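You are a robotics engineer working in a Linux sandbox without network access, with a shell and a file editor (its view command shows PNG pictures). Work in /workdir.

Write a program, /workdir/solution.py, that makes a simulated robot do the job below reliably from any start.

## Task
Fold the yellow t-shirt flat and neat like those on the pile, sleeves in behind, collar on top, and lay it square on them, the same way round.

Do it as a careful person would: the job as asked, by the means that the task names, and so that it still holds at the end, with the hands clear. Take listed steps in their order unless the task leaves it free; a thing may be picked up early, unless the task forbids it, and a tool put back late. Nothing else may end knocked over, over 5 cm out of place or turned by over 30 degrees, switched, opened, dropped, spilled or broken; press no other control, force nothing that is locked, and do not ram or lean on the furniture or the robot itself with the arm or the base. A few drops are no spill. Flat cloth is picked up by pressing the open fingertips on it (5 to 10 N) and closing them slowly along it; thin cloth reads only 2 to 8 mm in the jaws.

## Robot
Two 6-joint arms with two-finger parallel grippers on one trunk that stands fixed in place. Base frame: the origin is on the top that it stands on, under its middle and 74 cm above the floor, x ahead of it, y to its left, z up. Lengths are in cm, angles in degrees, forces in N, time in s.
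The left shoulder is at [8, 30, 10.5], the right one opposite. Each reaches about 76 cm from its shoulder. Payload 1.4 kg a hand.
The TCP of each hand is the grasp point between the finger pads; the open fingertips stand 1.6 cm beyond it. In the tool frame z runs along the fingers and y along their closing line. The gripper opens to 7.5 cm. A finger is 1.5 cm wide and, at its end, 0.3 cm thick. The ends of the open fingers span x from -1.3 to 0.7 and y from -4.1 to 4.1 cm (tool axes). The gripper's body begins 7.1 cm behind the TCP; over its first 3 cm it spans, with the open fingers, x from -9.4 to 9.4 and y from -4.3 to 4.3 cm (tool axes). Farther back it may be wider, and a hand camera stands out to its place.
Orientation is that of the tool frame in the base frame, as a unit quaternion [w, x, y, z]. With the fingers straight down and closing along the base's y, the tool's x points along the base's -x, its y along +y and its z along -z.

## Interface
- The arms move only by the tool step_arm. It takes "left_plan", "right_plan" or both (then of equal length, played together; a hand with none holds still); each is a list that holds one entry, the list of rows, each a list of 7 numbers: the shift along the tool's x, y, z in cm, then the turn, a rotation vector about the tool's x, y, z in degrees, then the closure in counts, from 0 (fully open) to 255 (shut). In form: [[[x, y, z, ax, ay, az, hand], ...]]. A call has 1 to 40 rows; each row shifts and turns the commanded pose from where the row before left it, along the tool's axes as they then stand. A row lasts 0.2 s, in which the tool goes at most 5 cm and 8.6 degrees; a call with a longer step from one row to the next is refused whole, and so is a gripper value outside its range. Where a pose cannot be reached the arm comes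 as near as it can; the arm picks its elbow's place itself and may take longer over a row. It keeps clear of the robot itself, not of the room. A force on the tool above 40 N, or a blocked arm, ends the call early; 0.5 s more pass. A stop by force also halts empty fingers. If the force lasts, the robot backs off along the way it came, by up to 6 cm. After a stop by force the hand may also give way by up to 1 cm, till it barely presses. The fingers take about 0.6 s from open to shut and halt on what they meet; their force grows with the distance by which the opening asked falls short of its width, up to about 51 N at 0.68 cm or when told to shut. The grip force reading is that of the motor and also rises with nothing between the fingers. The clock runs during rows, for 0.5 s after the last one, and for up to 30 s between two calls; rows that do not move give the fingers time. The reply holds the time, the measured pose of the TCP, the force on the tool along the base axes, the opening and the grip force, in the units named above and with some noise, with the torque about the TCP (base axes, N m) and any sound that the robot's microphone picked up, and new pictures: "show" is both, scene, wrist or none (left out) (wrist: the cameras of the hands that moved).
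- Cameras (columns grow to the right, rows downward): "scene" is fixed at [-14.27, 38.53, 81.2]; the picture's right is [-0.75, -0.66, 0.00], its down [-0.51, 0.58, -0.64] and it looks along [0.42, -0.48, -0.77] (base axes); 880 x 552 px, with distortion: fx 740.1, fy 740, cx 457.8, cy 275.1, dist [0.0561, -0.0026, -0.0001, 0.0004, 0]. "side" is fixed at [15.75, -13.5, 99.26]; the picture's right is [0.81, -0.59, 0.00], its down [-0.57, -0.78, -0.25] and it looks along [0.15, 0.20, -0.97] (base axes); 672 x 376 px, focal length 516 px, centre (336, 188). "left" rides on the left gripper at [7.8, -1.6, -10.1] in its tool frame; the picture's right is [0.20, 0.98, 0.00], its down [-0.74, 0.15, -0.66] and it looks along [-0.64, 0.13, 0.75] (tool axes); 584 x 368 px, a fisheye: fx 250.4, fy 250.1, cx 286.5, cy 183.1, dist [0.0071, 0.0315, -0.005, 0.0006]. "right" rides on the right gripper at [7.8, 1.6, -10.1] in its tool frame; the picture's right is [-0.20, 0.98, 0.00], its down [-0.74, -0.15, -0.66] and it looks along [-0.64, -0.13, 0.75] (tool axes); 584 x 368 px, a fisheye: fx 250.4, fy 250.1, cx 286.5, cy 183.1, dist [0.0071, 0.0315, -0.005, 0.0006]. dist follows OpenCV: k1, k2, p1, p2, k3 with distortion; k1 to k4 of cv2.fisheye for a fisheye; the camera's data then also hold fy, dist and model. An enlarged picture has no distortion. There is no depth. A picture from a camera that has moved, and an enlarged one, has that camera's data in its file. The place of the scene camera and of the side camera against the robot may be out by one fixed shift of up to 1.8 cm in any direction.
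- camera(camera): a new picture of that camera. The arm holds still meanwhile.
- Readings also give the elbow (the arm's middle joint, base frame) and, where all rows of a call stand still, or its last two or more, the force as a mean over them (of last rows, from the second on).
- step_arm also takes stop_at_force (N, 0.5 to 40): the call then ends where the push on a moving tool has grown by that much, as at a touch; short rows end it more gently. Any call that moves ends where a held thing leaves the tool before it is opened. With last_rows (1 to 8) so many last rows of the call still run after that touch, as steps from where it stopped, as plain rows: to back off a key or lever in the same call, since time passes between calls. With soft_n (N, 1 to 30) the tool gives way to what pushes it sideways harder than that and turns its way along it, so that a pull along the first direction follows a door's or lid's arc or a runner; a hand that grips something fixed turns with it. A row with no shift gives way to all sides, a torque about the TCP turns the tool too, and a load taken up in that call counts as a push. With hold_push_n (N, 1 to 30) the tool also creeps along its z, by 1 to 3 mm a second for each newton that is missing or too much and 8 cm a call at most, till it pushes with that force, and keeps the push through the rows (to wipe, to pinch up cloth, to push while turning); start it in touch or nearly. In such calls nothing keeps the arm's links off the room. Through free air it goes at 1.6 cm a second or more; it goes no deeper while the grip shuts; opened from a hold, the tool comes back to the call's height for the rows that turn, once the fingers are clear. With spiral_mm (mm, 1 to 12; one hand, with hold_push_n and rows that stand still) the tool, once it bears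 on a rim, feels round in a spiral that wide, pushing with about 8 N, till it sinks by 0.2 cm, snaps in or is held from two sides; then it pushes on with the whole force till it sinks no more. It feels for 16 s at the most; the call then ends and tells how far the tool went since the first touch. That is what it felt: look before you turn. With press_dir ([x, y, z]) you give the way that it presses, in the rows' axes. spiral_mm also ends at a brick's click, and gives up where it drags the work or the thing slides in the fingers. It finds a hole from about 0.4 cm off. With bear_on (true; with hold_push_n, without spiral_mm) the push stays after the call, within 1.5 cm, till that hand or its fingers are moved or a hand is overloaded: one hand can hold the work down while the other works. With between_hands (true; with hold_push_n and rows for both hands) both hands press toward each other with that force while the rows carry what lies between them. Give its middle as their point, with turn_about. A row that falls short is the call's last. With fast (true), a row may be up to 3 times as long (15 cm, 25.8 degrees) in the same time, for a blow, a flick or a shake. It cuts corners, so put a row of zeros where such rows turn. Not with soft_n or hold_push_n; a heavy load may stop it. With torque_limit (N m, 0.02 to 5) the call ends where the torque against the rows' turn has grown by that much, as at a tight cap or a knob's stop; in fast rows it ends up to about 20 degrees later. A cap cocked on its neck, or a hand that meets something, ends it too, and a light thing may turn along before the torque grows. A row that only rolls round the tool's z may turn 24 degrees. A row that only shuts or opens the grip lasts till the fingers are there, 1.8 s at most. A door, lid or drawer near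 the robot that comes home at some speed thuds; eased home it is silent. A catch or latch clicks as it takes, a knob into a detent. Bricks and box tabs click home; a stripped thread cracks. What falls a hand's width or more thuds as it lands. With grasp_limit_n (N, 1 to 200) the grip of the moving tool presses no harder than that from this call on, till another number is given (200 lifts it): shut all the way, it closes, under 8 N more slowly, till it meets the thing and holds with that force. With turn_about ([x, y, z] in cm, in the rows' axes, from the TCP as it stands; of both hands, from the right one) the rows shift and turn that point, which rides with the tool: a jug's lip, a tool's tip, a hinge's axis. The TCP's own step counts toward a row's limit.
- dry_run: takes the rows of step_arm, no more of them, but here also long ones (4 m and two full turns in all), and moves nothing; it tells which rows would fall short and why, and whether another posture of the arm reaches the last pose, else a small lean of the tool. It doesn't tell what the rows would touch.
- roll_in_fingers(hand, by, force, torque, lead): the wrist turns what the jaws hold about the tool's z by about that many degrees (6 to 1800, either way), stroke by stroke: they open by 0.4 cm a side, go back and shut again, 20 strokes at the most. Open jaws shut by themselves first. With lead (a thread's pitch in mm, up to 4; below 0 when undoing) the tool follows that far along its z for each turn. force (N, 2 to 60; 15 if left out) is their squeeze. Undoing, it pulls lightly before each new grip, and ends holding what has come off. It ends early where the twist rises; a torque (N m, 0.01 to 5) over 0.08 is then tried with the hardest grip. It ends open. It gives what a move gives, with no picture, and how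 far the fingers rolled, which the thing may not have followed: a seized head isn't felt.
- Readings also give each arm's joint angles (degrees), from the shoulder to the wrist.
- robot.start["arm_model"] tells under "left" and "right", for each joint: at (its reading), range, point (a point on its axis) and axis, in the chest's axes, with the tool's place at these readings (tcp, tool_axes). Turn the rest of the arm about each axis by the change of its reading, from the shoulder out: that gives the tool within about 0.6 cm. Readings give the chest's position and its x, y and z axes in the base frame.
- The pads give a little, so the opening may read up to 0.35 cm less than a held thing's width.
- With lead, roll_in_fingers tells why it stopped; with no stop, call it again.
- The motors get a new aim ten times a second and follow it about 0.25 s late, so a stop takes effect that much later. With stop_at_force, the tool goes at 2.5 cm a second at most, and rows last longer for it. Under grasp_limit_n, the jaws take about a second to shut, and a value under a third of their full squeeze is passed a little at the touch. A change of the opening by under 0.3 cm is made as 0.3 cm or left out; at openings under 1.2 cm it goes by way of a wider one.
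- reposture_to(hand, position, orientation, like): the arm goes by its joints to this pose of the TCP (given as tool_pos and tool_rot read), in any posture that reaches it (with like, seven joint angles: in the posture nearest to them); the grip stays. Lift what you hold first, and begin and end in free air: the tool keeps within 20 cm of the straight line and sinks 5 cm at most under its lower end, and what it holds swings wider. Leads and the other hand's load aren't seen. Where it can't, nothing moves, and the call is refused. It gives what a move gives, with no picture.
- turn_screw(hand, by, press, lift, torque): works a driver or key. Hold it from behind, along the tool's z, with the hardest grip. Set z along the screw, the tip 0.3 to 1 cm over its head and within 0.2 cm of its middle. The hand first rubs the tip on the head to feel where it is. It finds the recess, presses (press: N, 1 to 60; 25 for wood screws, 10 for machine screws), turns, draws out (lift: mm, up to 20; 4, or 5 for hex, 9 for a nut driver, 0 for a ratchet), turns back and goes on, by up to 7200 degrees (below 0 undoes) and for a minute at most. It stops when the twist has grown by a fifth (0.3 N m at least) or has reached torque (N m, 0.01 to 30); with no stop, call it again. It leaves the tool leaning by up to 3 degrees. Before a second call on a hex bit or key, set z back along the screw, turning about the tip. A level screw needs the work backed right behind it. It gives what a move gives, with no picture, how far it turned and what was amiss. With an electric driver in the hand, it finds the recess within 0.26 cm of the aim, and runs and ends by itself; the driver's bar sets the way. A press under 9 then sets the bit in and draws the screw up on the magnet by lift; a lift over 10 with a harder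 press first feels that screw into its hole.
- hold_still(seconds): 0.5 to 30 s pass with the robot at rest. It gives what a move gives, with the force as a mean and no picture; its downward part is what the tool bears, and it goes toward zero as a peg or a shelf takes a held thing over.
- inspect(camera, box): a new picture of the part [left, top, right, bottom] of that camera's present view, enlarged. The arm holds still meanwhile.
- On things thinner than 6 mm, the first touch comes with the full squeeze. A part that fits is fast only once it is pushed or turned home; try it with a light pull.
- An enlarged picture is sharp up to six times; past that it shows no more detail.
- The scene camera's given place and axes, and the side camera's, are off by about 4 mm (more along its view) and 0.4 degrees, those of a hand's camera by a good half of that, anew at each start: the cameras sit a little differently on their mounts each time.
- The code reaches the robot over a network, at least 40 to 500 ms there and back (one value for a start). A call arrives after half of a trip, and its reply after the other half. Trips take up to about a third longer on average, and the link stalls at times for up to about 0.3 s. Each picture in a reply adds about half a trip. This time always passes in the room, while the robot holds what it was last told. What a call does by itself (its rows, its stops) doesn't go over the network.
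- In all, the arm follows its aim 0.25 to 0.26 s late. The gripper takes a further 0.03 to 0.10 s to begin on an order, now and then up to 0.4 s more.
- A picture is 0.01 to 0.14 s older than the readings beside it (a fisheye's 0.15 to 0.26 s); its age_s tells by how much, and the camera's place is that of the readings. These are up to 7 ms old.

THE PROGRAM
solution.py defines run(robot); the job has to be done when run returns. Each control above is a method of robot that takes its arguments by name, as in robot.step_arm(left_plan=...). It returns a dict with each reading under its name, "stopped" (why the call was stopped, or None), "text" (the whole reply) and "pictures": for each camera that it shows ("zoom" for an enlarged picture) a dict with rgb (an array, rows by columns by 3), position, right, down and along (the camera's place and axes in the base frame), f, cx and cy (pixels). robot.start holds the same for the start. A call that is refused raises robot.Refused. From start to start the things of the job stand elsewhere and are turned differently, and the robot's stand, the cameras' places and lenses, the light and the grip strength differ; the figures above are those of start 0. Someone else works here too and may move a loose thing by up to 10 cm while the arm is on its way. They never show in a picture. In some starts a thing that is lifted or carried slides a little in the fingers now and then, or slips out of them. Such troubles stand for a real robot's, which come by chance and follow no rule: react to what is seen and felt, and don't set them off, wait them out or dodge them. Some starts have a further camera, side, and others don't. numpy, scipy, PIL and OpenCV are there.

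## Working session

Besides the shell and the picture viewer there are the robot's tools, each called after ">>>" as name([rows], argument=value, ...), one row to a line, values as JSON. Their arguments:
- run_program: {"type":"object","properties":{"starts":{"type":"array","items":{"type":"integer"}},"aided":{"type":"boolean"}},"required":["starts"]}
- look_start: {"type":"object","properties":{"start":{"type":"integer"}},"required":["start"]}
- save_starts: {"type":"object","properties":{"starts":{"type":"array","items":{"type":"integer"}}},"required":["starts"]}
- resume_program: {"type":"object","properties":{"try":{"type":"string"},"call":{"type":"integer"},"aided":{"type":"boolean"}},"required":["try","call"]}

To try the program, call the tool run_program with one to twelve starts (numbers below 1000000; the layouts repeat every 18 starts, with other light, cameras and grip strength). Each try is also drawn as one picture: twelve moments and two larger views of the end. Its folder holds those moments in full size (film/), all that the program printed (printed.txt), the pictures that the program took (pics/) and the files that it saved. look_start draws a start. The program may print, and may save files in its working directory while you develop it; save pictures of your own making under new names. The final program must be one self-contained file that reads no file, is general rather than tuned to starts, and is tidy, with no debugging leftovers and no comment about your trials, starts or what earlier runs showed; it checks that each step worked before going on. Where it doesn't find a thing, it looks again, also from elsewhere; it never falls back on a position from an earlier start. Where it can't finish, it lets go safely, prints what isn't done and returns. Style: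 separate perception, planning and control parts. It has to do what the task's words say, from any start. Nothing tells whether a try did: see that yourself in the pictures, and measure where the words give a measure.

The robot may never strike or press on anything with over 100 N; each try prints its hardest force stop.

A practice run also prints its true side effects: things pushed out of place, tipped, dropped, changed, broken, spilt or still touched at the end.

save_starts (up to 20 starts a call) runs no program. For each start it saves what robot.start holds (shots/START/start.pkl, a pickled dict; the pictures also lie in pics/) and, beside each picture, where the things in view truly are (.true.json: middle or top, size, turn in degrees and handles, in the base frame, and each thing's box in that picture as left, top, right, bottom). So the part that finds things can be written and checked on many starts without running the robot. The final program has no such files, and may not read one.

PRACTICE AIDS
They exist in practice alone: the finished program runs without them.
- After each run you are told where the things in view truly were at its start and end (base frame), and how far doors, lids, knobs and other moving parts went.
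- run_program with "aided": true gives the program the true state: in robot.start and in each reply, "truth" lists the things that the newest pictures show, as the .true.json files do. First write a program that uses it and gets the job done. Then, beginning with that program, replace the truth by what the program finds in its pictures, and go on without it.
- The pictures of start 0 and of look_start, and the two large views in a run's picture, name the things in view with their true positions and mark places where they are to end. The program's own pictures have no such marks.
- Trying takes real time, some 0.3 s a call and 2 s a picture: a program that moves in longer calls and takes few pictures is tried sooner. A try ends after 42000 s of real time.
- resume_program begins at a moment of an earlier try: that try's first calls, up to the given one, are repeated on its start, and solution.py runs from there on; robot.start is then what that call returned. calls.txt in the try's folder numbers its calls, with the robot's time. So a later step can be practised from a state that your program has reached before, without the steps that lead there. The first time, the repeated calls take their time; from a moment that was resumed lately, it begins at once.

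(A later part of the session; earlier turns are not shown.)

```bash
cd /workdir && cat src/a_model.py; cat tmp/res.py; cat exp/resume.py; cat ed.py; ls exp
```

```text
"""Spread out the yellow t-shirt, fold it like those on the pile and lay it on them.

Lengths are in cm and angles in degrees, in the robot's base frame. The file has four parts:
models (robot, cameras, shirt), perception, planning and control.
"""
import itertools
from copy import copy
from dataclasses import dataclass, replace
from functools import partial

import cv2
import numpy as np
from scipy import ndimage, optimize
from scipy.spatial import cKDTree
from scipy.spatial.transform import Rotation

# ======================================================================================
# Models
# ======================================================================================

HANDS = ("left", "right")
SIDE = {"left": 1, "right": -1}
UP = np.array([0.0, 0.0, 1.0])
FINGERS_DOWN = np.diag([-1.0, 1.0, -1.0])
TIP_IN_TOOL = np.array([-0.3, 0.0, 1.6])
FULL_GAP = 7.5
SHUT_FINGERS = np.array([[x, side * y, z] for side in (1, -1) for x, y, z in
                         ((1.0, 0.6, 1.9), (-1.6, 0.6, 1.9), (1.8, 3.3, -4.5), (-5.0, 3.3, -4.5), (-6.0, 4.8, -7.5), (2.0, 4.8, -10.5))])

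# Upright parts of the stand (x, y, height, radius), and the plates under the arms.
POSTS = np.array([[0, 0, 3, 5.8], [0, 0, 70, 2.5], [6, 30, 10, 6.0], [6, -30, 10, 6.0]])
POLE_LEAN = 0.16
PLATE_X, PLATE_Y = (2.4, 9.6), (20.0, 40.0)

# Balls (x, y, z, radius) that enclose the left hand's fingers, body and camera, in the tool frame.
FINGER_BALLS = 4
HAND_BALLS = np.array([[-0.3, 2.5, -0.5, 1.8], [-0.3, -2.5, -0.5, 1.8], [-2.5, 3, -5.2, 2.8], [-2.5, -3, -5.2, 2.8],
                       [-4.4, 2.8, -8.4, 3.6], [-4.4, -2.8, -8.4, 3.6], [-4.4, 0, -13, 3.4],
                       [2.5, -0.9, -11.6, 1.6], [8.8, -1.7, -11.4, 2.2]])


def length(v):
    return np.linalg.norm(v, axis=-1)


def unit(v):
    return np.asarray(v, float) / np.maximum(length(v), 1e-9)[..., None]


def angle_of(v):
    return np.degrees(np.arctan2(v[..., 1], v[..., 0]))


def heading(angle):
    return np.stack([np.cos(np.radians(angle)), np.sin(np.radians(angle))], -1)


def wrapped(angle, period=360.0):
    return (angle + period / 2) % period - period / 2


def turned(points, angle):
    """Plane points turned about the origin."""
    points = np.asarray(points, float)
    return points[..., :1] * heading(angle) + points[..., 1:2] * heading(angle + 90)


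def at_height(points, z):
    points = np.asarray(points, float)[..., :2]
    return np.concatenate([points, np.full_like(points[..., :1], z)], -1)


def grid_of(*axes):
    """All combinations of these values, one to a row."""
    return np.stack(np.meshgrid(*axes), -1).reshape(-1, len(axes))


def matrix_of(quaternion):
    return Rotation.from_quat(np.roll(quaternion, -1)).as_matrix()


def plate_gap(points):
    """How far points of the table plane lie from the plates under the arms; negative on them."""
    plate = np.array([PLATE_X, PLATE_Y])
    beyond = abs(np.stack([points[..., 0], abs(points[..., 1])], -1) - plate.mean(1)) - np.ptp(plate, axis=1) / 2
    return length(np.maximum(beyond, 0)) + np.minimum(beyond.max(-1), 0)


def resampled(line, step):
    """Points at even steps along a polyline."""
    line = np.asarray(line, float)
    run = np.r_[0, np.cumsum(length(np.diff(line, axis=0)))]
    count = max(int(round(run[-1] / step)), 2)
    stops = (np.arange(count) + 0.5) * run[-1] / count
    return np.stack([np.interp(stops, run, column) for column in line.T], -1)


class Chain:
    """Closed-form kinematics and rough shape of one arm. Poses are given at the fingertips."""

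    def __init__(self, hand, model, chest):
        live = [i for i, axis in enumerate(model["axis"]) if np.any(axis)]
        point, axis = np.array(model["point"])[live] + chest, unit(np.array(model["axis"])[live])
        tool = Rotation.from_matrix(np.array(model["tool_axes"]).T).as_matrix()
        tip = np.array(model["tcp"]) + chest + tool @ TIP_IN_TOOL
        wrist = point[5] + axis[5] * ((point[4] - point[5]) @ axis[5])
        self.range = np.array(model["range"])[live]
        self.foot = point[0, :2]
        self.shoulder = length((point[1] - point[0])[:2]), point[1, 2]
        self.links = length(np.diff([*point[1:4], wrist], axis=0))
        self.wrist_in_tool = tool.T @ (wrist - tip)
        self.hand_balls = HAND_BALLS[:, :3] * [1, SIDE[hand], 1] - TIP_IN_TOOL
        self.radii = np.r_[HAND_BALLS[:, 3], 3.8, 4.0, 4.4, 3.8, 3.8, 4.4, 5.5, 3.8, 3.8, 3.8, 4.2]
        self.sign = np.sign([axis[0, 2], 1, 1, 1, np.cross(axis[4], tool[:, 2]) @ axis[3], -axis[5] @ tool[:, 2]])
        self.zero = np.array(model["at"])[live] - self._solve(tip, tool)[0]

    def _solve(self, tip, rot):
        """Joint angles and the places of the joints from wrist to shoulder; NaN where out of reach."""
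        wrist = tip + rot @ self.wrist_in_tool
        flat = wrist[..., :2] - self.foot
        out = at_height(unit(flat), 0.0)
        along = rot[..., 2]
        pitch = np.arctan2((along * out).sum(-1), along[..., 2]) % (2 * np.pi)
        swing = np.arcsin(np.clip(along[..., 1] * out[..., 0] - along[..., 0] * out[..., 1], -1, 1))

        def ray(tilt):
            return out * np.sin(tilt)[..., None] + UP * np.cos(tilt)[..., None]

        hinge = ray(pitch + np.pi / 2)
        roll = np.arctan2((rot[..., 1] * hinge).sum(-1), (rot[..., 0] * hinge).sum(-1))
        a, b, c = self.links
        r = length(flat) - self.shoulder[0] - c * np.sin(pitch)
        z = wrist[..., 2] - self.shoulder[1] - c * np.cos(pitch)
        with np.errstate(invalid="ignore"):
            elbow = np.arccos((r * r + z * z - a * a - b * b) / (2 * a * b))
        upper = np.arctan2(r, z) - np.arctan2(b * np.sin(elbow), a + b * np.cos(elbow))
        angles = np.stack([np.arctan2(flat[..., 1], flat[..., 0]), upper, elbow, pitch - upper - elbow, swing, roll], -1)
        shoulder = at_height(self.foot, self.shoulder[1]) + self.shoulder[0] * out
        places = wrist, wrist - 5.5 * hinge, wrist - c * ray(pitch), shoulder + a * ray(upper), shoulder
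        return np.degrees(angles) * self.sign, places, ray(upper + elbow - np.pi / 2)

    def slack(self, tip, rot):
        """Degrees left to the nearest joint limit; negative where a pose is out of reach."""
        angles = self._solve(tip, rot)[0]
        room = np.minimum(angles + self.zero - self.range[:, 0], self.range[:, 1] - angles - self.zero).min(-1)
        return np.nan_to_num(np.minimum(room, (angles[..., 2] - 14) / 3), nan=-99.0)

    def balls(self, tip, rot, gap=FULL_GAP):
        """Centres of the balls that enclose hand and arm."""
        _, (wrist, motor, end, elbow, shoulder), crest = self._solve(tip, rot)
        links = (end, elbow + 5 * crest), (elbow, shoulder)
        arm = [wrist, motor] + [a + share * (b - a) for a, b in links for share in (0, 0.25, 0.5, 0.75)] + [shoulder]
        inward = np.sign(self.hand_balls) * [0, 1, 0] * (np.arange(len(HAND_BALLS)) < FINGER_BALLS)[:, None]
        closed = np.minimum((FULL_GAP - np.asarray(gap)) / 2, 2.3)[..., None, None]
        hand = tip[..., None, :] + (self.hand_balls - closed * inward) @ np.swapaxes(rot, -1, -2)
        return np.concatenate([hand, np.stack(arm, -2)], -2)

    def clearance(self, balls):
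        """Least gap of hand and forearm to the stand, and of the hand to its own upper arm."""
        hand, free = len(HAND_BALLS), len(self.radii) - 4
        offset = balls[..., :free, None, :] - POSTS[:, :3]
        offset[..., 2] = np.maximum(offset[..., 2], 0)
        stand = length(offset) - POSTS[:, 3] - self.radii[:free, None]
        own = length(balls[..., :hand, None, :] - balls[..., None, free:, :]) - self.radii[:hand, None] - self.radii[free:]
        return np.minimum(stand.min((-2, -1)), own.min((-2, -1)))

    def bearing(self, point):
        return angle_of(np.asarray(point, float)[..., :2] - self.foot)


class View:
    """One picture with its camera."""

    def __init__(self, picture, shift=0.0):
        self.rgb = picture["rgb"]
        self.pos = np.array(picture["position"], float) + shift
        self.axes = np.array([picture["right"], picture["down"], picture["along"]], float)
        self.focal = np.array([picture["f"], picture.get("fy", picture["f"])], float)
        self.centre = np.array([picture["cx"], picture["cy"]], float)
        self.dist = np.array(picture.get("dist", np.zeros(5)), float)
        self.fisheye = picture.get("model") == "fisheye"
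        self.clear = np.ones(self.rgb.shape[:2], np.float32)

    def block(self, corners):
        """Marks as hidden what lies behind the solid with these corners."""
        pixels = self.project(corners, np.pi / 2)
        cv2.fillConvexPoly(self.clear, cv2.convexHull(np.rint(pixels).astype(np.int32)), 0)

    def moved(self, pivot, rot, place):
        """The same picture, with its camera turned about a point and carried along with it to a new place."""
        view = copy(self)
        view.pos, view.axes = place + rot @ (self.pos - pivot), self.axes @ rot.T
        return view

    def corrected(self, change):
        """The same picture, with a rotation vector and a shift added to its camera's pose."""
        return self.moved(self.pos, Rotation.from_rotvec(change[:3], degrees=True).as_matrix(), self.pos + change[3:])

    def project(self, points, widest=1.0):
        """Pixels of points in space; far outside the picture for points out of view."""
        d = (np.asarray(points, float) - self.pos) @ self.axes.T
        k = self.dist
        if self.fisheye:
            r = np.maximum(length(d[..., :2]), 1e-9)
            a = np.arctan2(r, d[..., 2])
            a2 = a * a
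            xy = d[..., :2] * (a * (1 + a2 * (k[0] + a2 * (k[1] + a2 * (k[2] + a2 * k[3])))) / r)[..., None]
            ahead = a < widest
        else:
            x, y = np.moveaxis(d[..., :2] / np.maximum(d[..., 2:], 1), -1, 0)
            r2 = np.minimum(x * x + y * y, 4)
            s = 1 + r2 * (k[0] + r2 * (k[1] + r2 * k[4]))
            xy = np.stack([x * s + 2 * k[2] * x * y + k[3] * (r2 + 2 * x * x),
                           y * s + k[2] * (r2 + 2 * y * y) + 2 * k[3] * x * y], -1)
            ahead = d[..., 2] > 1
        return np.where(ahead[..., None], xy * self.focal + self.centre, -1e4)

    def on_plane(self, pixels, z):
        """Where the rays through these pixels meet the level plane at height z."""
        pixels = np.asarray(pixels, float)
        camera = np.array([[self.focal[0], 0, self.centre[0]], [0, self.focal[1], self.centre[1]], [0, 0, 1]])
        undistort = cv2.fisheye.undistortPoints if self.fisheye else cv2.undistortPoints
        rays = at_height(undistort(pixels.reshape(-1, 1, 2), camera, self.dist).reshape(pixels.shape), 1.0) @ self.axes
        return (self.pos + rays * (z - self.pos[2]) / np.minimum(rays[..., 2:], -1e-3))[..., :2]


class Pattern:
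    """The rim of a shirt: x runs from the collar down its length, y across from the middle."""

    def __init__(self, half, dip):
        """Takes the edges of one half, from the lower end up to the neck, and the depth of the neckline."""
        mirrored = [np.array(edge[::-1]) * [1, -1] for edge in half[::-1]]
        end = [mirrored[-1][-1], half[0][0]]
        neck = [NECK, (0.8 * dip, 2.8), (dip, 0.0), (0.8 * dip, -2.8), mirrored[0][0]]
        edges = [resampled(edge, 1.0) for edge in [end, *half, neck, *mirrored]]
        self.middle = np.array([half[0][0][0] / 2, 0.0])
        self.points = np.concatenate(edges)
        self.normals = np.concatenate([turned(unit(np.gradient(edge, axis=0)), -90) for edge in edges])
        self.edge = np.concatenate([np.full(len(edge), i) for i, edge in enumerate(edges)])
        self.corners = np.flatnonzero(self.edge != np.roll(self.edge, 1))
        self.tree = cKDTree(self.points)

    def outside(self, points):
        """How far points lie outside the rim; negative inside it."""
        nearest = self.tree.query(points)[1]
        return ((points - self.points[nearest]) * self.normals[nearest]).sum(-1)


SHIRT_LENGTH, FOLDED_LENGTH, FOLDED_WIDTH = 43.2, 22.9, 18.9
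PILE_HEIGHT, PILE_RIM_HEIGHT, PACKET_RIM_HEIGHT = 4.2, 2.8, 1.6
NECK, SLEEVE_TIP, CUFF_END, ARMPIT, HEM = (0.0, 5.1), (11.0, 25.1), (19.1, 19.7), (17.6, 16.2), (SHIRT_LENGTH, 16.2)
PRINT = np.array([17.0, 0.0])
OPEN = Pattern([[HEM, ARMPIT], [ARMPIT, CUFF_END], [CUFF_END, SLEEVE_TIP], [SLEEVE_TIP, (4.4, 13.5), (1.7, 6.9), NECK]], 1.2)
FOLDED = Pattern([[(FOLDED_LENGTH, FOLDED_WIDTH / 2), (1.8, FOLDED_WIDTH / 2)], [(1.8, FOLDED_WIDTH / 2), NECK]], 0.0)
exec(open('tmp/laid.py').read())
import ast
ims=[]
for d in sorted(glob.glob(f'runs/{sys.argv[1]}_*')):
    L=open(d+'/log.txt').read().split('\n'); print('##',d,open(d+'/printed.txt').read().strip() if os.path.exists(d+'/printed.txt') else '')
    first=None; on=False
    for i,l in enumerate(L):
        m=re.match(r'\s+truth pile (\[.*\]) (\S+)',l)
        if m:
            pile=Slab(np.zeros(2),0).moved(np.array(eval(m[1])[:2]),float(m[2])-90)
            if first: print('   PILE',first.local(pile.middle())-FOLDED.middle,wrapped(pile.angle-first.angle))
            first=first or pile
        if re.search(r'slab.* packet',l) or l.startswith(('NOTE turnover','NOTE slide','NOTE edges')) or on and l.startswith('TROUBLE'): print('  ',l.strip()[:130].replace('np.float64',''))
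        m=re.match(r'== h \d+ (stands|down|shut) tip \[(.*)\] (\S+)',l)
        if m:
            on=True; t=[x for x in L[:i] if x.startswith('      truth [')][-1]; P=np.array(eval(t[12:t.index(' neck')])+[eval(t[t.index('neck')+5:t.index(' open')])])
            tip=np.array(m[2].split(),float); print('  ',m[1],np.r_[first.local(tip),tip[2]],m[3],*np.c_[first.local(P),P[:,2]])
        if 'ON PILE' in l and ' laid ' in L[i-1]:
            T=ast.literal_eval(l[l.index('{'):]); own=np.array(ast.literal_eval(l[11:l.index('{')]))
            print('   TRUE edges',pile.edge_errors(np.array(T['corners'])),'centre',pile.local(np.array(T['centre']))-FOLDED.middle,'neck',own[4],'hem',own[0],own[1],'top',T['top_z'])
for n,p,pile,tr in laid_items((f'runs/{sys.argv[1]}_*',)):
    o=find_shirt(p,pile.outside(GRID)<16,folded=True); s=fit_slab(o,pile.angle)
    c=find_creases(p,o,s); way=-(1 if pile.local([32,0])[1]>0 else -1)
    held=c&(way*pile.local(GRID)[...,1]>-1)
    im=p.rgb[...,::-1].copy(); im[c&~grown(c,-0.25)]=(255,0,255)
    im=upright(im,pile); label(im,n); label(im,f'h{area_of(held):.1f} o{area_of(c&~held):.1f} fl{laid_flaw(p,o,c,s,pile):.2f} z{re.search("top_z.: ([0-9.]+)",tr)[1] if "top_z" in tr else ""}',232); label(im,f'{s.length:.1f}x{s.width:.1f} t{s.taper:.1f} s{s.skew:.1f} o{s.overhang:.1f} f{s.fill*100:.0f}',250); label(im,f'c{s.collar:.1f} a{wrapped(s.angle-pile.angle):.0f} {pile.edge_errors(o.rim)}'.replace('  ',' '),26)
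    ims.append(im)
sheet(ims,8)

import pickle
_run = run
def first_step(job):
    for h in HANDS:
        a = Aim(np.array([31.0, SIDE[h] * 42.0, 14.0]), SIDE[h] * -10.0, gap=4.5); R = orient(job.arms.chains[h], a.vector()[None])[0][0]
        if length(job.arms.tip(h) - a.pos) < 2: job.arms.aim[h], job.arms.sent[h] = a, (a.pos - R @ TIP_IN_TOOL, R)
    if FIRST in ("carry", "square_up"): job.survey()
    else:
        job.edges = find_table(job.eyes.plan(0.0)); job._note_pile(true_pile())
    c = np.array(TRUTH["own_corners"])[:2, :2].mean(0)
    job.direction = DIRECTION if DIRECTION is not None else angle_of(c - np.array(TRUTH["neck"][:2]))
    return getattr(job, FIRST)
def run(robot):
    if "arm_model" not in robot.start: robot.start["arm_model"] = pickle.load(open("/workdir/shots/0/start.pkl", "rb"))["arm_model"]
    pics = {}
    for c in ("side", "scene"):
        r = robot.camera(camera=c); log_truth(r); pics[c] = r["pictures"][c]
    robot.start["pictures"] = pics
    _run(robot)
CAP = 0
def ed(f,*pairs):
    f='/workdir/src/'+{'a':'a_model.py','b':'b_percept.py','c':'c_plan.py','d':'d_control.py'}.get(f,f); s=open(f).read()
    for a,b in zip(pairs[::2],pairs[1::2]):
        assert s.count(a)==1,(s.count(a),a); s=s.replace(a,b)
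    open(f,'w').write(s)
def cut(f,a,b,new):
    f='/workdir/src/'+{'a':'a_model.py','b':'b_percept.py','c':'c_plan.py','d':'d_control.py'}.get(f,f); s=open(f).read(); i=s.index(a); j=s.index(b,i) if b else len(s); open(f,'w').write(s[:i]+new+s[j:])
a.py
base.py
cal.py
first.py
hang.py
lib.py
near.py
page.py
repo.py
resume.py
set.py
```

```bash
cd /workdir && cp -r src tmp/src_ctx16 && cat tmp/q7.py | head -60 && timeout 500 python tmp/q7.py 2>&1 | tail -70
```

```text
exec(open('tmp/laid.py').read())
import ast
def ang(C,pile):
    C=pile.local(np.array(C)); m=C.mean(0); C=C[np.argsort(angle_of(C-m))]   # (-,-),(+,-),(+,+),(-,+)
    return angle_of(C[1]-C[0]+C[2]-C[3]), wrapped(angle_of(C[2]-C[1])-90)
R=[]
for d in sorted(glob.glob('runs/039_*')+glob.glob('runs/04[013-9]*')+glob.glob('runs/05*')):
    if not os.path.exists(d+'/log.txt'): continue
    L=open(d+'/log.txt').read().split('\n'); S=int(d.split('start')[1].split('_')[0]); st={}
    if S%18 in (7,9): continue
    for i,l in enumerate(L):
        m=re.match(r'\s+truth pile (\[.*\]) (\S+)',l)
        if m: pile=Slab(np.zeros(2),0).moved(np.array(eval(m[1])[:2]),float(m[2])-90)
        m=re.match(r'== s\d+ pile (\d+ \S+ )?\[(.*?)\] (\S+)',l)
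        if m: st['look' if m[1] else 'close']=np.r_[np.array(m[2].split(),float),float(m[3])]
        if 'ON PILE' in l: T=ast.literal_eval(l[l.index('{'):])
        if l.startswith('NOTE turnover'): st['T']=eval(l[14:])
        if l.startswith('NOTE packet'):
            v=eval(l[12:]); pk=Slab(np.array(v[:2]),*v[2:5]); st['pk']=wrapped(pk.angle-pile.angle); st['pkT']=ang(T['corners'],pile); st['L']=pk.length; st['go']=1
        if 'ON PILE' in l and ' laid ' in L[i-1]:
            nxt=[x for x in L[i:] if x.startswith('STEP')]
            if st.get('go') and (not nxt or 'check_pile' not in nxt[0] or 0):
                m=re.match(r'== (s\d+) laid \[(.*?)\] (\S+)',L[i-1]); st['go']=0
                print(f"{d[5:8]}/{S:<4d} L{S%18:<2d} sk{st['T'][2]:3d} off {st['T'][3]:4.1f} len {st['L']:.1f} pile look {st['look'][2]:4.1f} close {st['close'][2]:4.1f} pk seen {st['pk']:5.1f} true {st['pkT'][0]:5.1f}/{st['pkT'][1]:5.1f} -> true {ang(T['corners'],pile)[0]:5.1f}/{ang(T['corners'],pile)[1]:5.1f} seen {m[3]:>3s} [{m[2]}]")
039/55   L1  sk 30 off  0.0 len 21.8 pile look  2.6 close  2.1 pk seen   0.6 true  -2.9/ -2.9 -> true  -4.1/ -3.9 seen  -5 [1.2 0.2]
040/72   L0  sk  0 off  0.0 len 21.5 pile look  1.3 close  0.4 pk seen  -1.3 true  -1.5/  1.2 -> true  -2.4/ -3.2 seen  -1 [-0.7  0.6]
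040/74   L2  sk  0 off  7.5 len 22.1 pile look  0.3 close -0.0 pk seen  -1.3 true   0.0/ -2.6 -> true  -1.7/ -0.5 seen  -1 [-0.4  1. ]
040/75   L3  sk 20 off -3.0 len 21.9 pile look  3.2 close  5.5 pk seen   6.0 true   1.7/  5.5 -> true   2.6/  0.9 seen  -2 [-0.7  1.5]
040/77   L5  sk-10 off  7.5 len 21.8 pile look  5.7 close  4.4 pk seen   4.2 true  -2.9/ -1.7 -> true   2.5/  4.3 seen   3 [-1.   0.8]
040/83   L11 sk 10 off  0.0 len 21.1 pile look  0.7 close -0.1 pk seen  -1.4 true  -1.3/ -3.4 -> true   5.0/  1.3 seen   4 [ 0.4 -0.4]
041/102  L12 sk  0 off  3.0 len 22.3 pile look  3.0 close  2.2 pk seen   2.1 true   1.1/  2.4 -> true  31.0/ 38.7 seen  28 [2.9 9.5]
041/103  L13 sk 30 off  0.0 len 21.1 pile look -0.8 close  0.4 pk seen  -0.7 true  -2.1/ -2.9 -> true   2.5/  2.7 seen   6 [-1.8  5.6]
041/104  L14 sk 10 off  0.0 len 20.9 pile look  2.5 close  3.6 pk seen   2.8 true  -1.7/ -2.2 -> true   0.1/ -9.8 seen   3 [-1.5  2.6]
041/106  L16 sk 20 off  0.0 len 22.4 pile look -2.1 close -2.8 pk seen  -3.3 true  -4.4/ -1.3 -> true   6.0/  2.3 seen   6 [0.7 2.7]
041/92   L2  sk  0 off  9.0 len 21.6 pile look  0.7 close  0.8 pk seen  -1.0 true  -0.6/ -1.8 -> true   7.9/-10.1 seen  32 [-1.1  3.5]
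041/93   L3  sk 20 off -3.0 len 21.6 pile look  2.5 close  5.4 pk seen   5.0 true  -2.0/  0.7 -> true  20.8/  4.9 seen   9 [-1.6  5. ]
043/121  L13 sk 30 off  0.0 len 20.7 pile look  2.9 close  0.5 pk seen  -1.1 true  -2.8/ -5.7 -> true   1.5/  4.3 seen   2 [0.1 1.5]
043/122  L14 sk 10 off  0.0 len 21.4 pile look  0.5 close  3.1 pk seen   3.1 true  -1.3/  1.0 -> true   2.7/  2.6 seen   2 [0.6 0.6]
043/130  L4  sk  0 off  3.0 len 21.5 pile look  2.6 close -0.7 pk seen  -0.7 true  -0.9/ -0.3 -> true  -2.1/  0.3 seen  -3 [-0.7  0.9]
046/89   L17 sk 20 off  0.0 len 21.4 pile look  2.7 close -0.8 pk seen  -1.5 true  -2.0/ -1.7 -> true   4.4/  1.5 seen   5 [0.2 1.8]
046/96   L6  sk 20 off  0.0 len 20.9 pile look  0.6 close  1.6 pk seen   2.0 true   0.4/  1.4 -> true  -3.5/ -4.1 seen  -4 [-0.2 -1.3]
047/109  L1  sk 30 off  0.0 len 22.3 pile look  2.3 close  2.8 pk seen   2.4 true  -0.6/  2.4 -> true   5.5/  5.4 seen   4 [-0.3  1.3]
047/112  L4  sk  0 off  3.0 len 21.7 pile look  1.0 close -0.2 pk seen   0.5 true   3.5/ -0.7 -> true   2.3/  4.2 seen   1 [-0.4 -0.8]
047/112  L4  sk  0 off  3.0 len 21.5 pile look  2.0 close -0.2 pk seen   0.5 true   0.2/ -1.6 -> true   0.3/  5.9 seen   0 [-0.   0.4]
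047/113  L5  sk-10 off  9.0 len 21.4 pile look  4.7 close  2.9 pk seen   1.7 true  -4.0/ -3.4 -> true   6.4/  9.6 seen   8 [ 0.6 -1.7]
047/114  L6  sk 20 off  0.0 len 20.9 pile look  0.9 close  1.7 pk seen   1.1 true   1.8/ -3.1 -> true   0.9/  6.2 seen   0 [-0.2 -2. ]
047/114  L6  sk 20 off  0.0 len 22.8 pile look  1.6 close  1.3 pk seen   0.7 true  -0.8/ -0.4 -> true  -5.4/ -4.8 seen  -6 [0.1 1.1]
047/116  L8  sk 20 off  0.0 len 21.5 pile look -0.5 close  1.1 pk seen   1.3 true  -0.2/ -0.3 -> true   3.0/  6.1 seen   4 [-0.8 -0.8]
047/118  L10 sk 10 off  0.0 len 21.7 pile look  4.1 close  3.0 pk seen   3.1 true  -0.6/ -1.8 -> true   9.0/ 10.2 seen   9 [-0.   1.5]
047/118  L10 sk 10 off  0.0 len 22.0 pile look  4.1 close  1.9 pk seen   1.1 true  -5.7/ -3.7 -> true   5.7/  3.0 seen   5 [ 0.4 -0.4]
047/120  L12 sk-10 off  0.0 len 22.4 pile look  2.5 close  3.4 pk seen   4.0 true  -0.4/ -2.4 -> true   7.1/  4.3 seen   1 [-0.6  0.1]
047/120  L12 sk-10 off  0.0 len 22.9 pile look  2.7 close  3.2 pk seen   3.0 true   1.1/  3.5 -> true   0.3/ -1.3 seen  -3 [ 0.  -0.6]
047/123  L15 sk 10 off  0.0 len 23.3 pile look -0.3 close -1.9 pk seen  -1.7 true   2.7/  2.0 -> true -10.7/ -8.3 seen -11 [0.1 0.3]
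047/123  L15 sk 10 off  0.0 len 23.1 pile look -1.9 close -1.9 pk seen  -1.3 true   1.2/ -0.6 -> true  -9.6/  9.7 seen -10 [-0.3 -0.4]
047/124  L16 sk 20 off  0.0 len 20.8 pile look -2.5 close -2.9 pk seen  -2.4 true  -0.3/ -1.1 -> true  -1.9/ -2.2 seen  -3 [-0.9 -0.6]
047/124  L16 sk 20 off  0.0 len 22.4 pile look -2.3 close -2.8 pk seen  -4.6 true  -2.8/ -1.9 -> true  -3.3/ -1.2 seen  -3 [-0.4 -1.5]
047/125  L17 sk 20 off  0.0 len 21.5 pile look  2.6 close -0.6 pk seen  -1.5 true  -1.2/ -2.3 -> true   5.0/  7.1 seen   5 [-0.2  1.9]
047/139  L13 sk 30 off  0.0 len 20.7 pile look  0.8 close  0.2 pk seen  -0.3 true   0.2/ -3.6 -> true  -0.5/  1.0 seen  -1 [0.  0.2]
047/139  L13 sk 30 off  0.0 len 23.2 pile look  0.6 close  0.6 pk seen  -2.2 true  -2.8/ -1.7 -> true   2.4/  4.9 seen  -0 [-0.4  1.8]
047/140  L14 sk 10 off  0.0 len 21.2 pile look  2.3 close  4.4 pk seen   3.9 true  -3.7/ -0.2 -> true  -0.8/  1.8 seen   2 [ 0.4 -0.9]
```

```bash
cd /workdir && cat tmp/laid.py; cat tmp/seq.py; cat fake.py | head -80
```

```text
exec(open('devlib.py').read())
import re
class PV: pass
def laid_items(pats=('runs/03[5-9]*','runs/04*')):
    for d in sorted(sum((glob.glob(p) for p in pats),[])):
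        if not os.path.exists(d+'/log.txt'): continue
        L=open(d+'/log.txt').read().split('\n')
        for i,l in enumerate(L):
            m=re.match(r'== (s\d+) laid \[\s*(\S+)\s+(\S+?)\s*\] (\S+)',l)
            if not m: continue
            v=list(map(float,re.findall(r'-?\d+\.?\d*',L[i-1]))); s=Slab(np.array(v[:2]),v[2],v[7],v[8])
            ang=s.angle-float(m[4]); pile=Slab(np.zeros(2),0).moved(s.middle()-turned([float(m[2]),float(m[3])],ang),ang)
            z=np.load(f'{d}/{m[1]}.npz'); p=PV(); p.rgb,p.seen,p.z=z['rgb'],z['seen'],5.8
            yield d[5:].replace('_start','/')+m[1],p,pile,L[i+1]
def upright(img,pile,k=8,r=(16,14)):
    g=np.stack(np.meshgrid(np.arange(-r[0],r[0],1/k),np.arange(-r[1],r[1],1/k),indexing='ij'),-1)+FOLDED.middle
    c=((pile.place(g)-GRID_ORIGIN)/CELL).astype(np.float32)
    return cv2.remap(img,c[...,1],c[...,0],cv2.INTER_CUBIC)
def sheet(ims,cols,f='tmp/a.jpg'):
    ims=ims+[0*ims[0]]*(-len(ims)%cols)
    cv2.imwrite(f,np.vstack([np.hstack(ims[i:i+cols]) for i in range(0,len(ims),cols)]))
def label(im,t,y=12): cv2.putText(im,t,(2,y),0,.42,(0,0,0),3); cv2.putText(im,t,(2,y),0,.42,(255,255,255),1); return im
if __name__=='__main__' and sys.argv[0].endswith('laid.py'):
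    ims=[label(upright(p.rgb[...,::-1].copy(),pile),n) for n,p,pile,_ in laid_items()]
    print(len(ims)); sheet(ims,8)
import sys,glob,re
for d in sorted(glob.glob(f'runs/{sys.argv[1]}_*')):
    out=[];n=0
    for l in open(d+'/log.txt'):
        if l.startswith('STEP'):
            n+=1; s=l.split()[1]; t=l.split()[2]
            out.append({'survey':'S','open_up':'','fold_far_side':'F1','fold_hem':'F2','check_packet':'PK','carry':'c','check_pile':f'P({n})'}.get(s,s))
        m=re.match(r'== s\d+ (fold|corner|side|shoulder|sleeve) .*',l)
        if m: out[-1]={'fold':'f','corner':'k','side':'s','shoulder':'h','sleeve':'v'}[m[1]]+('1' if l.count('array')==1 else '')
        if l.startswith('NOTE flaw') and float(l.split()[2])>1: out[-1]+='['+l.split()[2]+']'
        if l.startswith('TROUBLE'): out[-1]+='!'+('L' if 'layer' in l else 'N' if 'no cloth' in l else 'R' if 'reach' in l else '?')
    print(d[5:],t,' '.join(out))
"""Kinematic stand-in: fake.py START scenario,scenario,...  (one scenario per release)"""
import pickle,sys,os,numpy as np, importlib.util, cv2
from scipy.spatial.transform import Rotation as Rot
import glob,json
def truth(i):
    T=[json.load(open(f)) for f in glob.glob(f'/workdir/shots/{i}/pics/*.true.json')]
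    return [t for j in T for t in (j if isinstance(j,list) else j.get('things',j))]
class Done(BaseException): pass
class Fake:
    class Refused(Exception): pass
    def __init__(s,i,m,scen):
        s.start=pickle.load(open(f'/workdir/shots/{i}/start.pkl','rb')); s.s=dict(s.start); s.start['truth']=truth(i); s.m=m; s.scen=scen; s.k=0; s.shut=False; s.i=i
        s.ch={h:m.Chain(h,s.start['arm_model'][h],np.array(s.start['chest position'])) for h in m.HANDS}
    def low(s,h,P,rows):
        s.held=getattr(s,'held',{})
        for p,r in zip(P,rows):
            if r[6]==255 and p[2]<4: s.held[h]=True
            elif r[6]<200 and s.held.get(h): s.held[h]=False; s.rel=True
        if P[:,2].max()<1 and all(r[6]==0 for r in rows) and len(rows)>2:
            turn=-sum(r[5] for r in rows); print('shove',h,s.p0.round(),P[-1].round(),round(turn))
            if hasattr(s,'pose') and (h=='left' or not s.both): c,a=s.pose; s.pose=P[-1,:2]+s.m.turned(c-s.p0[:2],turn/1.08),a+turn/1.08
        return bool(s.held.get(h))
    def step_arm(s,**k):
        m=s.m; B={}; s.both='left_plan' in k and 'right_plan' in k
        n=max(len(k[h+'_plan'][0]) for h in m.HANDS if h+'_plan' in k)
        for h in m.HANDS:
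            rows=k[h+'_plan'][0] if h+'_plan' in k else [[0]*7]*n; assert len(rows)==n<=40
            q=s.s[h+'_tool_rot'];R=Rot.from_quat(list(q[1:])+[q[0]]);p=np.array(s.s[h+'_tool_pos']); P=[];Rs=[]
            f=3 if k.get('fast') else 1; s.p0=p+R.apply(m.TIP_IN_TOOL)
            for r in rows:
                assert np.linalg.norm(r[:3])<=5*f and np.linalg.norm(r[3:6])<=8.6*f,r
                p=p+R.apply(r[:3]);R=R*Rot.from_rotvec(r[3:6],degrees=True); P.append(p+R.apply(m.TIP_IN_TOOL)); Rs.append(R.as_matrix())
            P,Rs=np.array(P),np.array(Rs); c=s.ch[h]; B[h]=c.balls(P,Rs); sl=c.slack(P,Rs); cl=c.clearance(B[h])
            if sl.min()<0: print('t',s.s['time'],h,'REACH',P[sl.argmin()].round(),sl.min().round())
            if np.nanmin(cl)<1: print('t',s.s['time'],h,'STAND',P[np.nanargmin(cl)].round(),np.nanmin(cl).round(1))
            if np.nanmax(B[h][...,0]+c.radii)>56: print('t',s.s['time'],h,'WALL',np.nanmax(B[h][...,0]+c.radii).round(1))
            if h+'_plan' in k:
                q=R.as_quat(); s.s[h+'_tool_rot']=[q[3],*q[:3]]; s.s[h+'_tool_pos']=list(p); s.s[h+'_width']=max(.4*s.low(h,P,rows),7.5*(1-r[6]/255))
        d=(np.linalg.norm(B['left'][:,:,None]-B['right'][:,None],axis=-1)-c.radii-c.radii[:,None]).min((1,2))
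        if np.nanmin(d)<1: print('t',s.s['time'],'ARMS row',np.nanargmin(d),np.nanmin(d).round(1))
        if getattr(s,'rel',0): s.k+=1; s.rel=False
        s.s['time']=round(s.s['time']+.2*n+.6,1)
        return dict(s.s)
    def hold_still(s,seconds): return dict(s.s)
    def camera(s,camera):
        m=s.m
        if s.k>=len(s.scen): raise Done
        sc=s.scen[s.k]; pic=dict(s.s['pictures'][camera])
        if camera in m.HANDS:
            g=m.SIDE[camera]; R=m.matrix_of(s.s[camera+'_tool_rot']); A=np.array([[.2*g,.98,0],[-.74,.15*g,-.66],[-.64,.13*g,.75]])@R.T
            pic.update(position=s.s[camera+'_tool_pos']+R@[7.8,-1.6*g,-10.1],right=A[0],down=A[1],along=A[2]); v=m.View(pic)
            px=np.moveaxis(np.indices(pic['rgb'].shape[:2])[::-1],0,-1).astype(float)
            side=s.camera('side')['pictures']['side']; im=m.sampled(side['rgb'],m.View(side).project(m.at_height(v.on_plane(px,0),0))); im[im.max(-1)==0]=(80,120,170)
            t=[t for t in s.start['truth'] if 'teal' in t['name']][0]; a=t['yaw']-90; pile=m.Slab(np.array(t['centre'][:2])-11.45*m.heading(a),a)
            P=pile.local(v.on_plane(px,2.5)); o=m.FOLDED.outside(P); im[o<6]=(80,120,170); im[o<0]=(40,130,125); im[m.length(P-m.PRINT)<3.5]=(220,220,220)
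            if sc=='pack':
                c,a=s.pose; Q=m.turned(v.on_plane(px,1.6)-c,-a)+m.OPEN.middle; y=m.Colours(im).warm; im[y]=(80,120,170); im[(m.FOLDED.outside(Q)<0)&(Q[...,0]<22.3)]=(210,170,40)
            if sc=='piled': P=pile.local(v.on_plane(px,5.5)); im[m.FOLDED.outside(P)<0]=(210,170,40); im[m.length(P-m.PRINT)<3.5]=(220,220,220)
            pic['rgb']=im
        elif sc!='heap':
            im=pic['rgb'].copy(); v=m.View(pic); rng=np.random.default_rng(s.i*100+s.k)
            poly=lambda P,c: cv2.fillPoly(im,[np.rint(v.project(m.at_height(P,0))*16).astype(np.int32)],c,shift=4)
            poly([[10,-33],[44,-33],[44,30],[10,30],[10,19],[6.5,19],[6.5,-19],[10,-19]],(80,120,170))
            if sc.endswith('.npz'):
                z=np.load(sc); H,W=im.shape[:2]; P=v.on_plane(np.moveaxis(np.indices((H,W))[::-1],0,-1).astype(float),0.4); im=m.on_grid(z['rgb'],P)
            else:
                if sc in('up','down'): a=(90 if s.i%2 else -90)+rng.uniform(-25,25); c=np.array([28,-3])+rng.uniform(-2,2,2)
                else:
                    if not hasattr(s,'pose'): s.pose=np.array([24,-2.])+rng.uniform(-1,1,2),(90 if s.i%2 else -90)+rng.uniform(-3,3)
                    c,a=s.pose
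                T=lambda P: c+m.turned(np.array(P)-m.OPEN.middle,a); P=m.OPEN.points.copy()
                if sc=='first': g=np.sign(a); P[:,1]=g*np.minimum(g*P[:,1],9.5)
                if sc in('strip','pack'): P[:,1]=np.clip(P[:,1],-9.5,9.5)
                if sc=='pack': P[:,0]=np.minimum(P[:,0],22)
                if sc!='piled': poly(T(P),(210,170,40))
                if sc=='up': poly(T([[12,0],[20,4],[20,-4]]),(220,220,220))
            pic['rgb']=im
        return dict(pictures={camera:pic},text='',stopped=None,truth=s.start['truth'])
    def inspect(s,camera,box): return dict(s.s,pictures={'zoom':s.camera(camera)['pictures'][camera]})
if __name__=='__main__':
```

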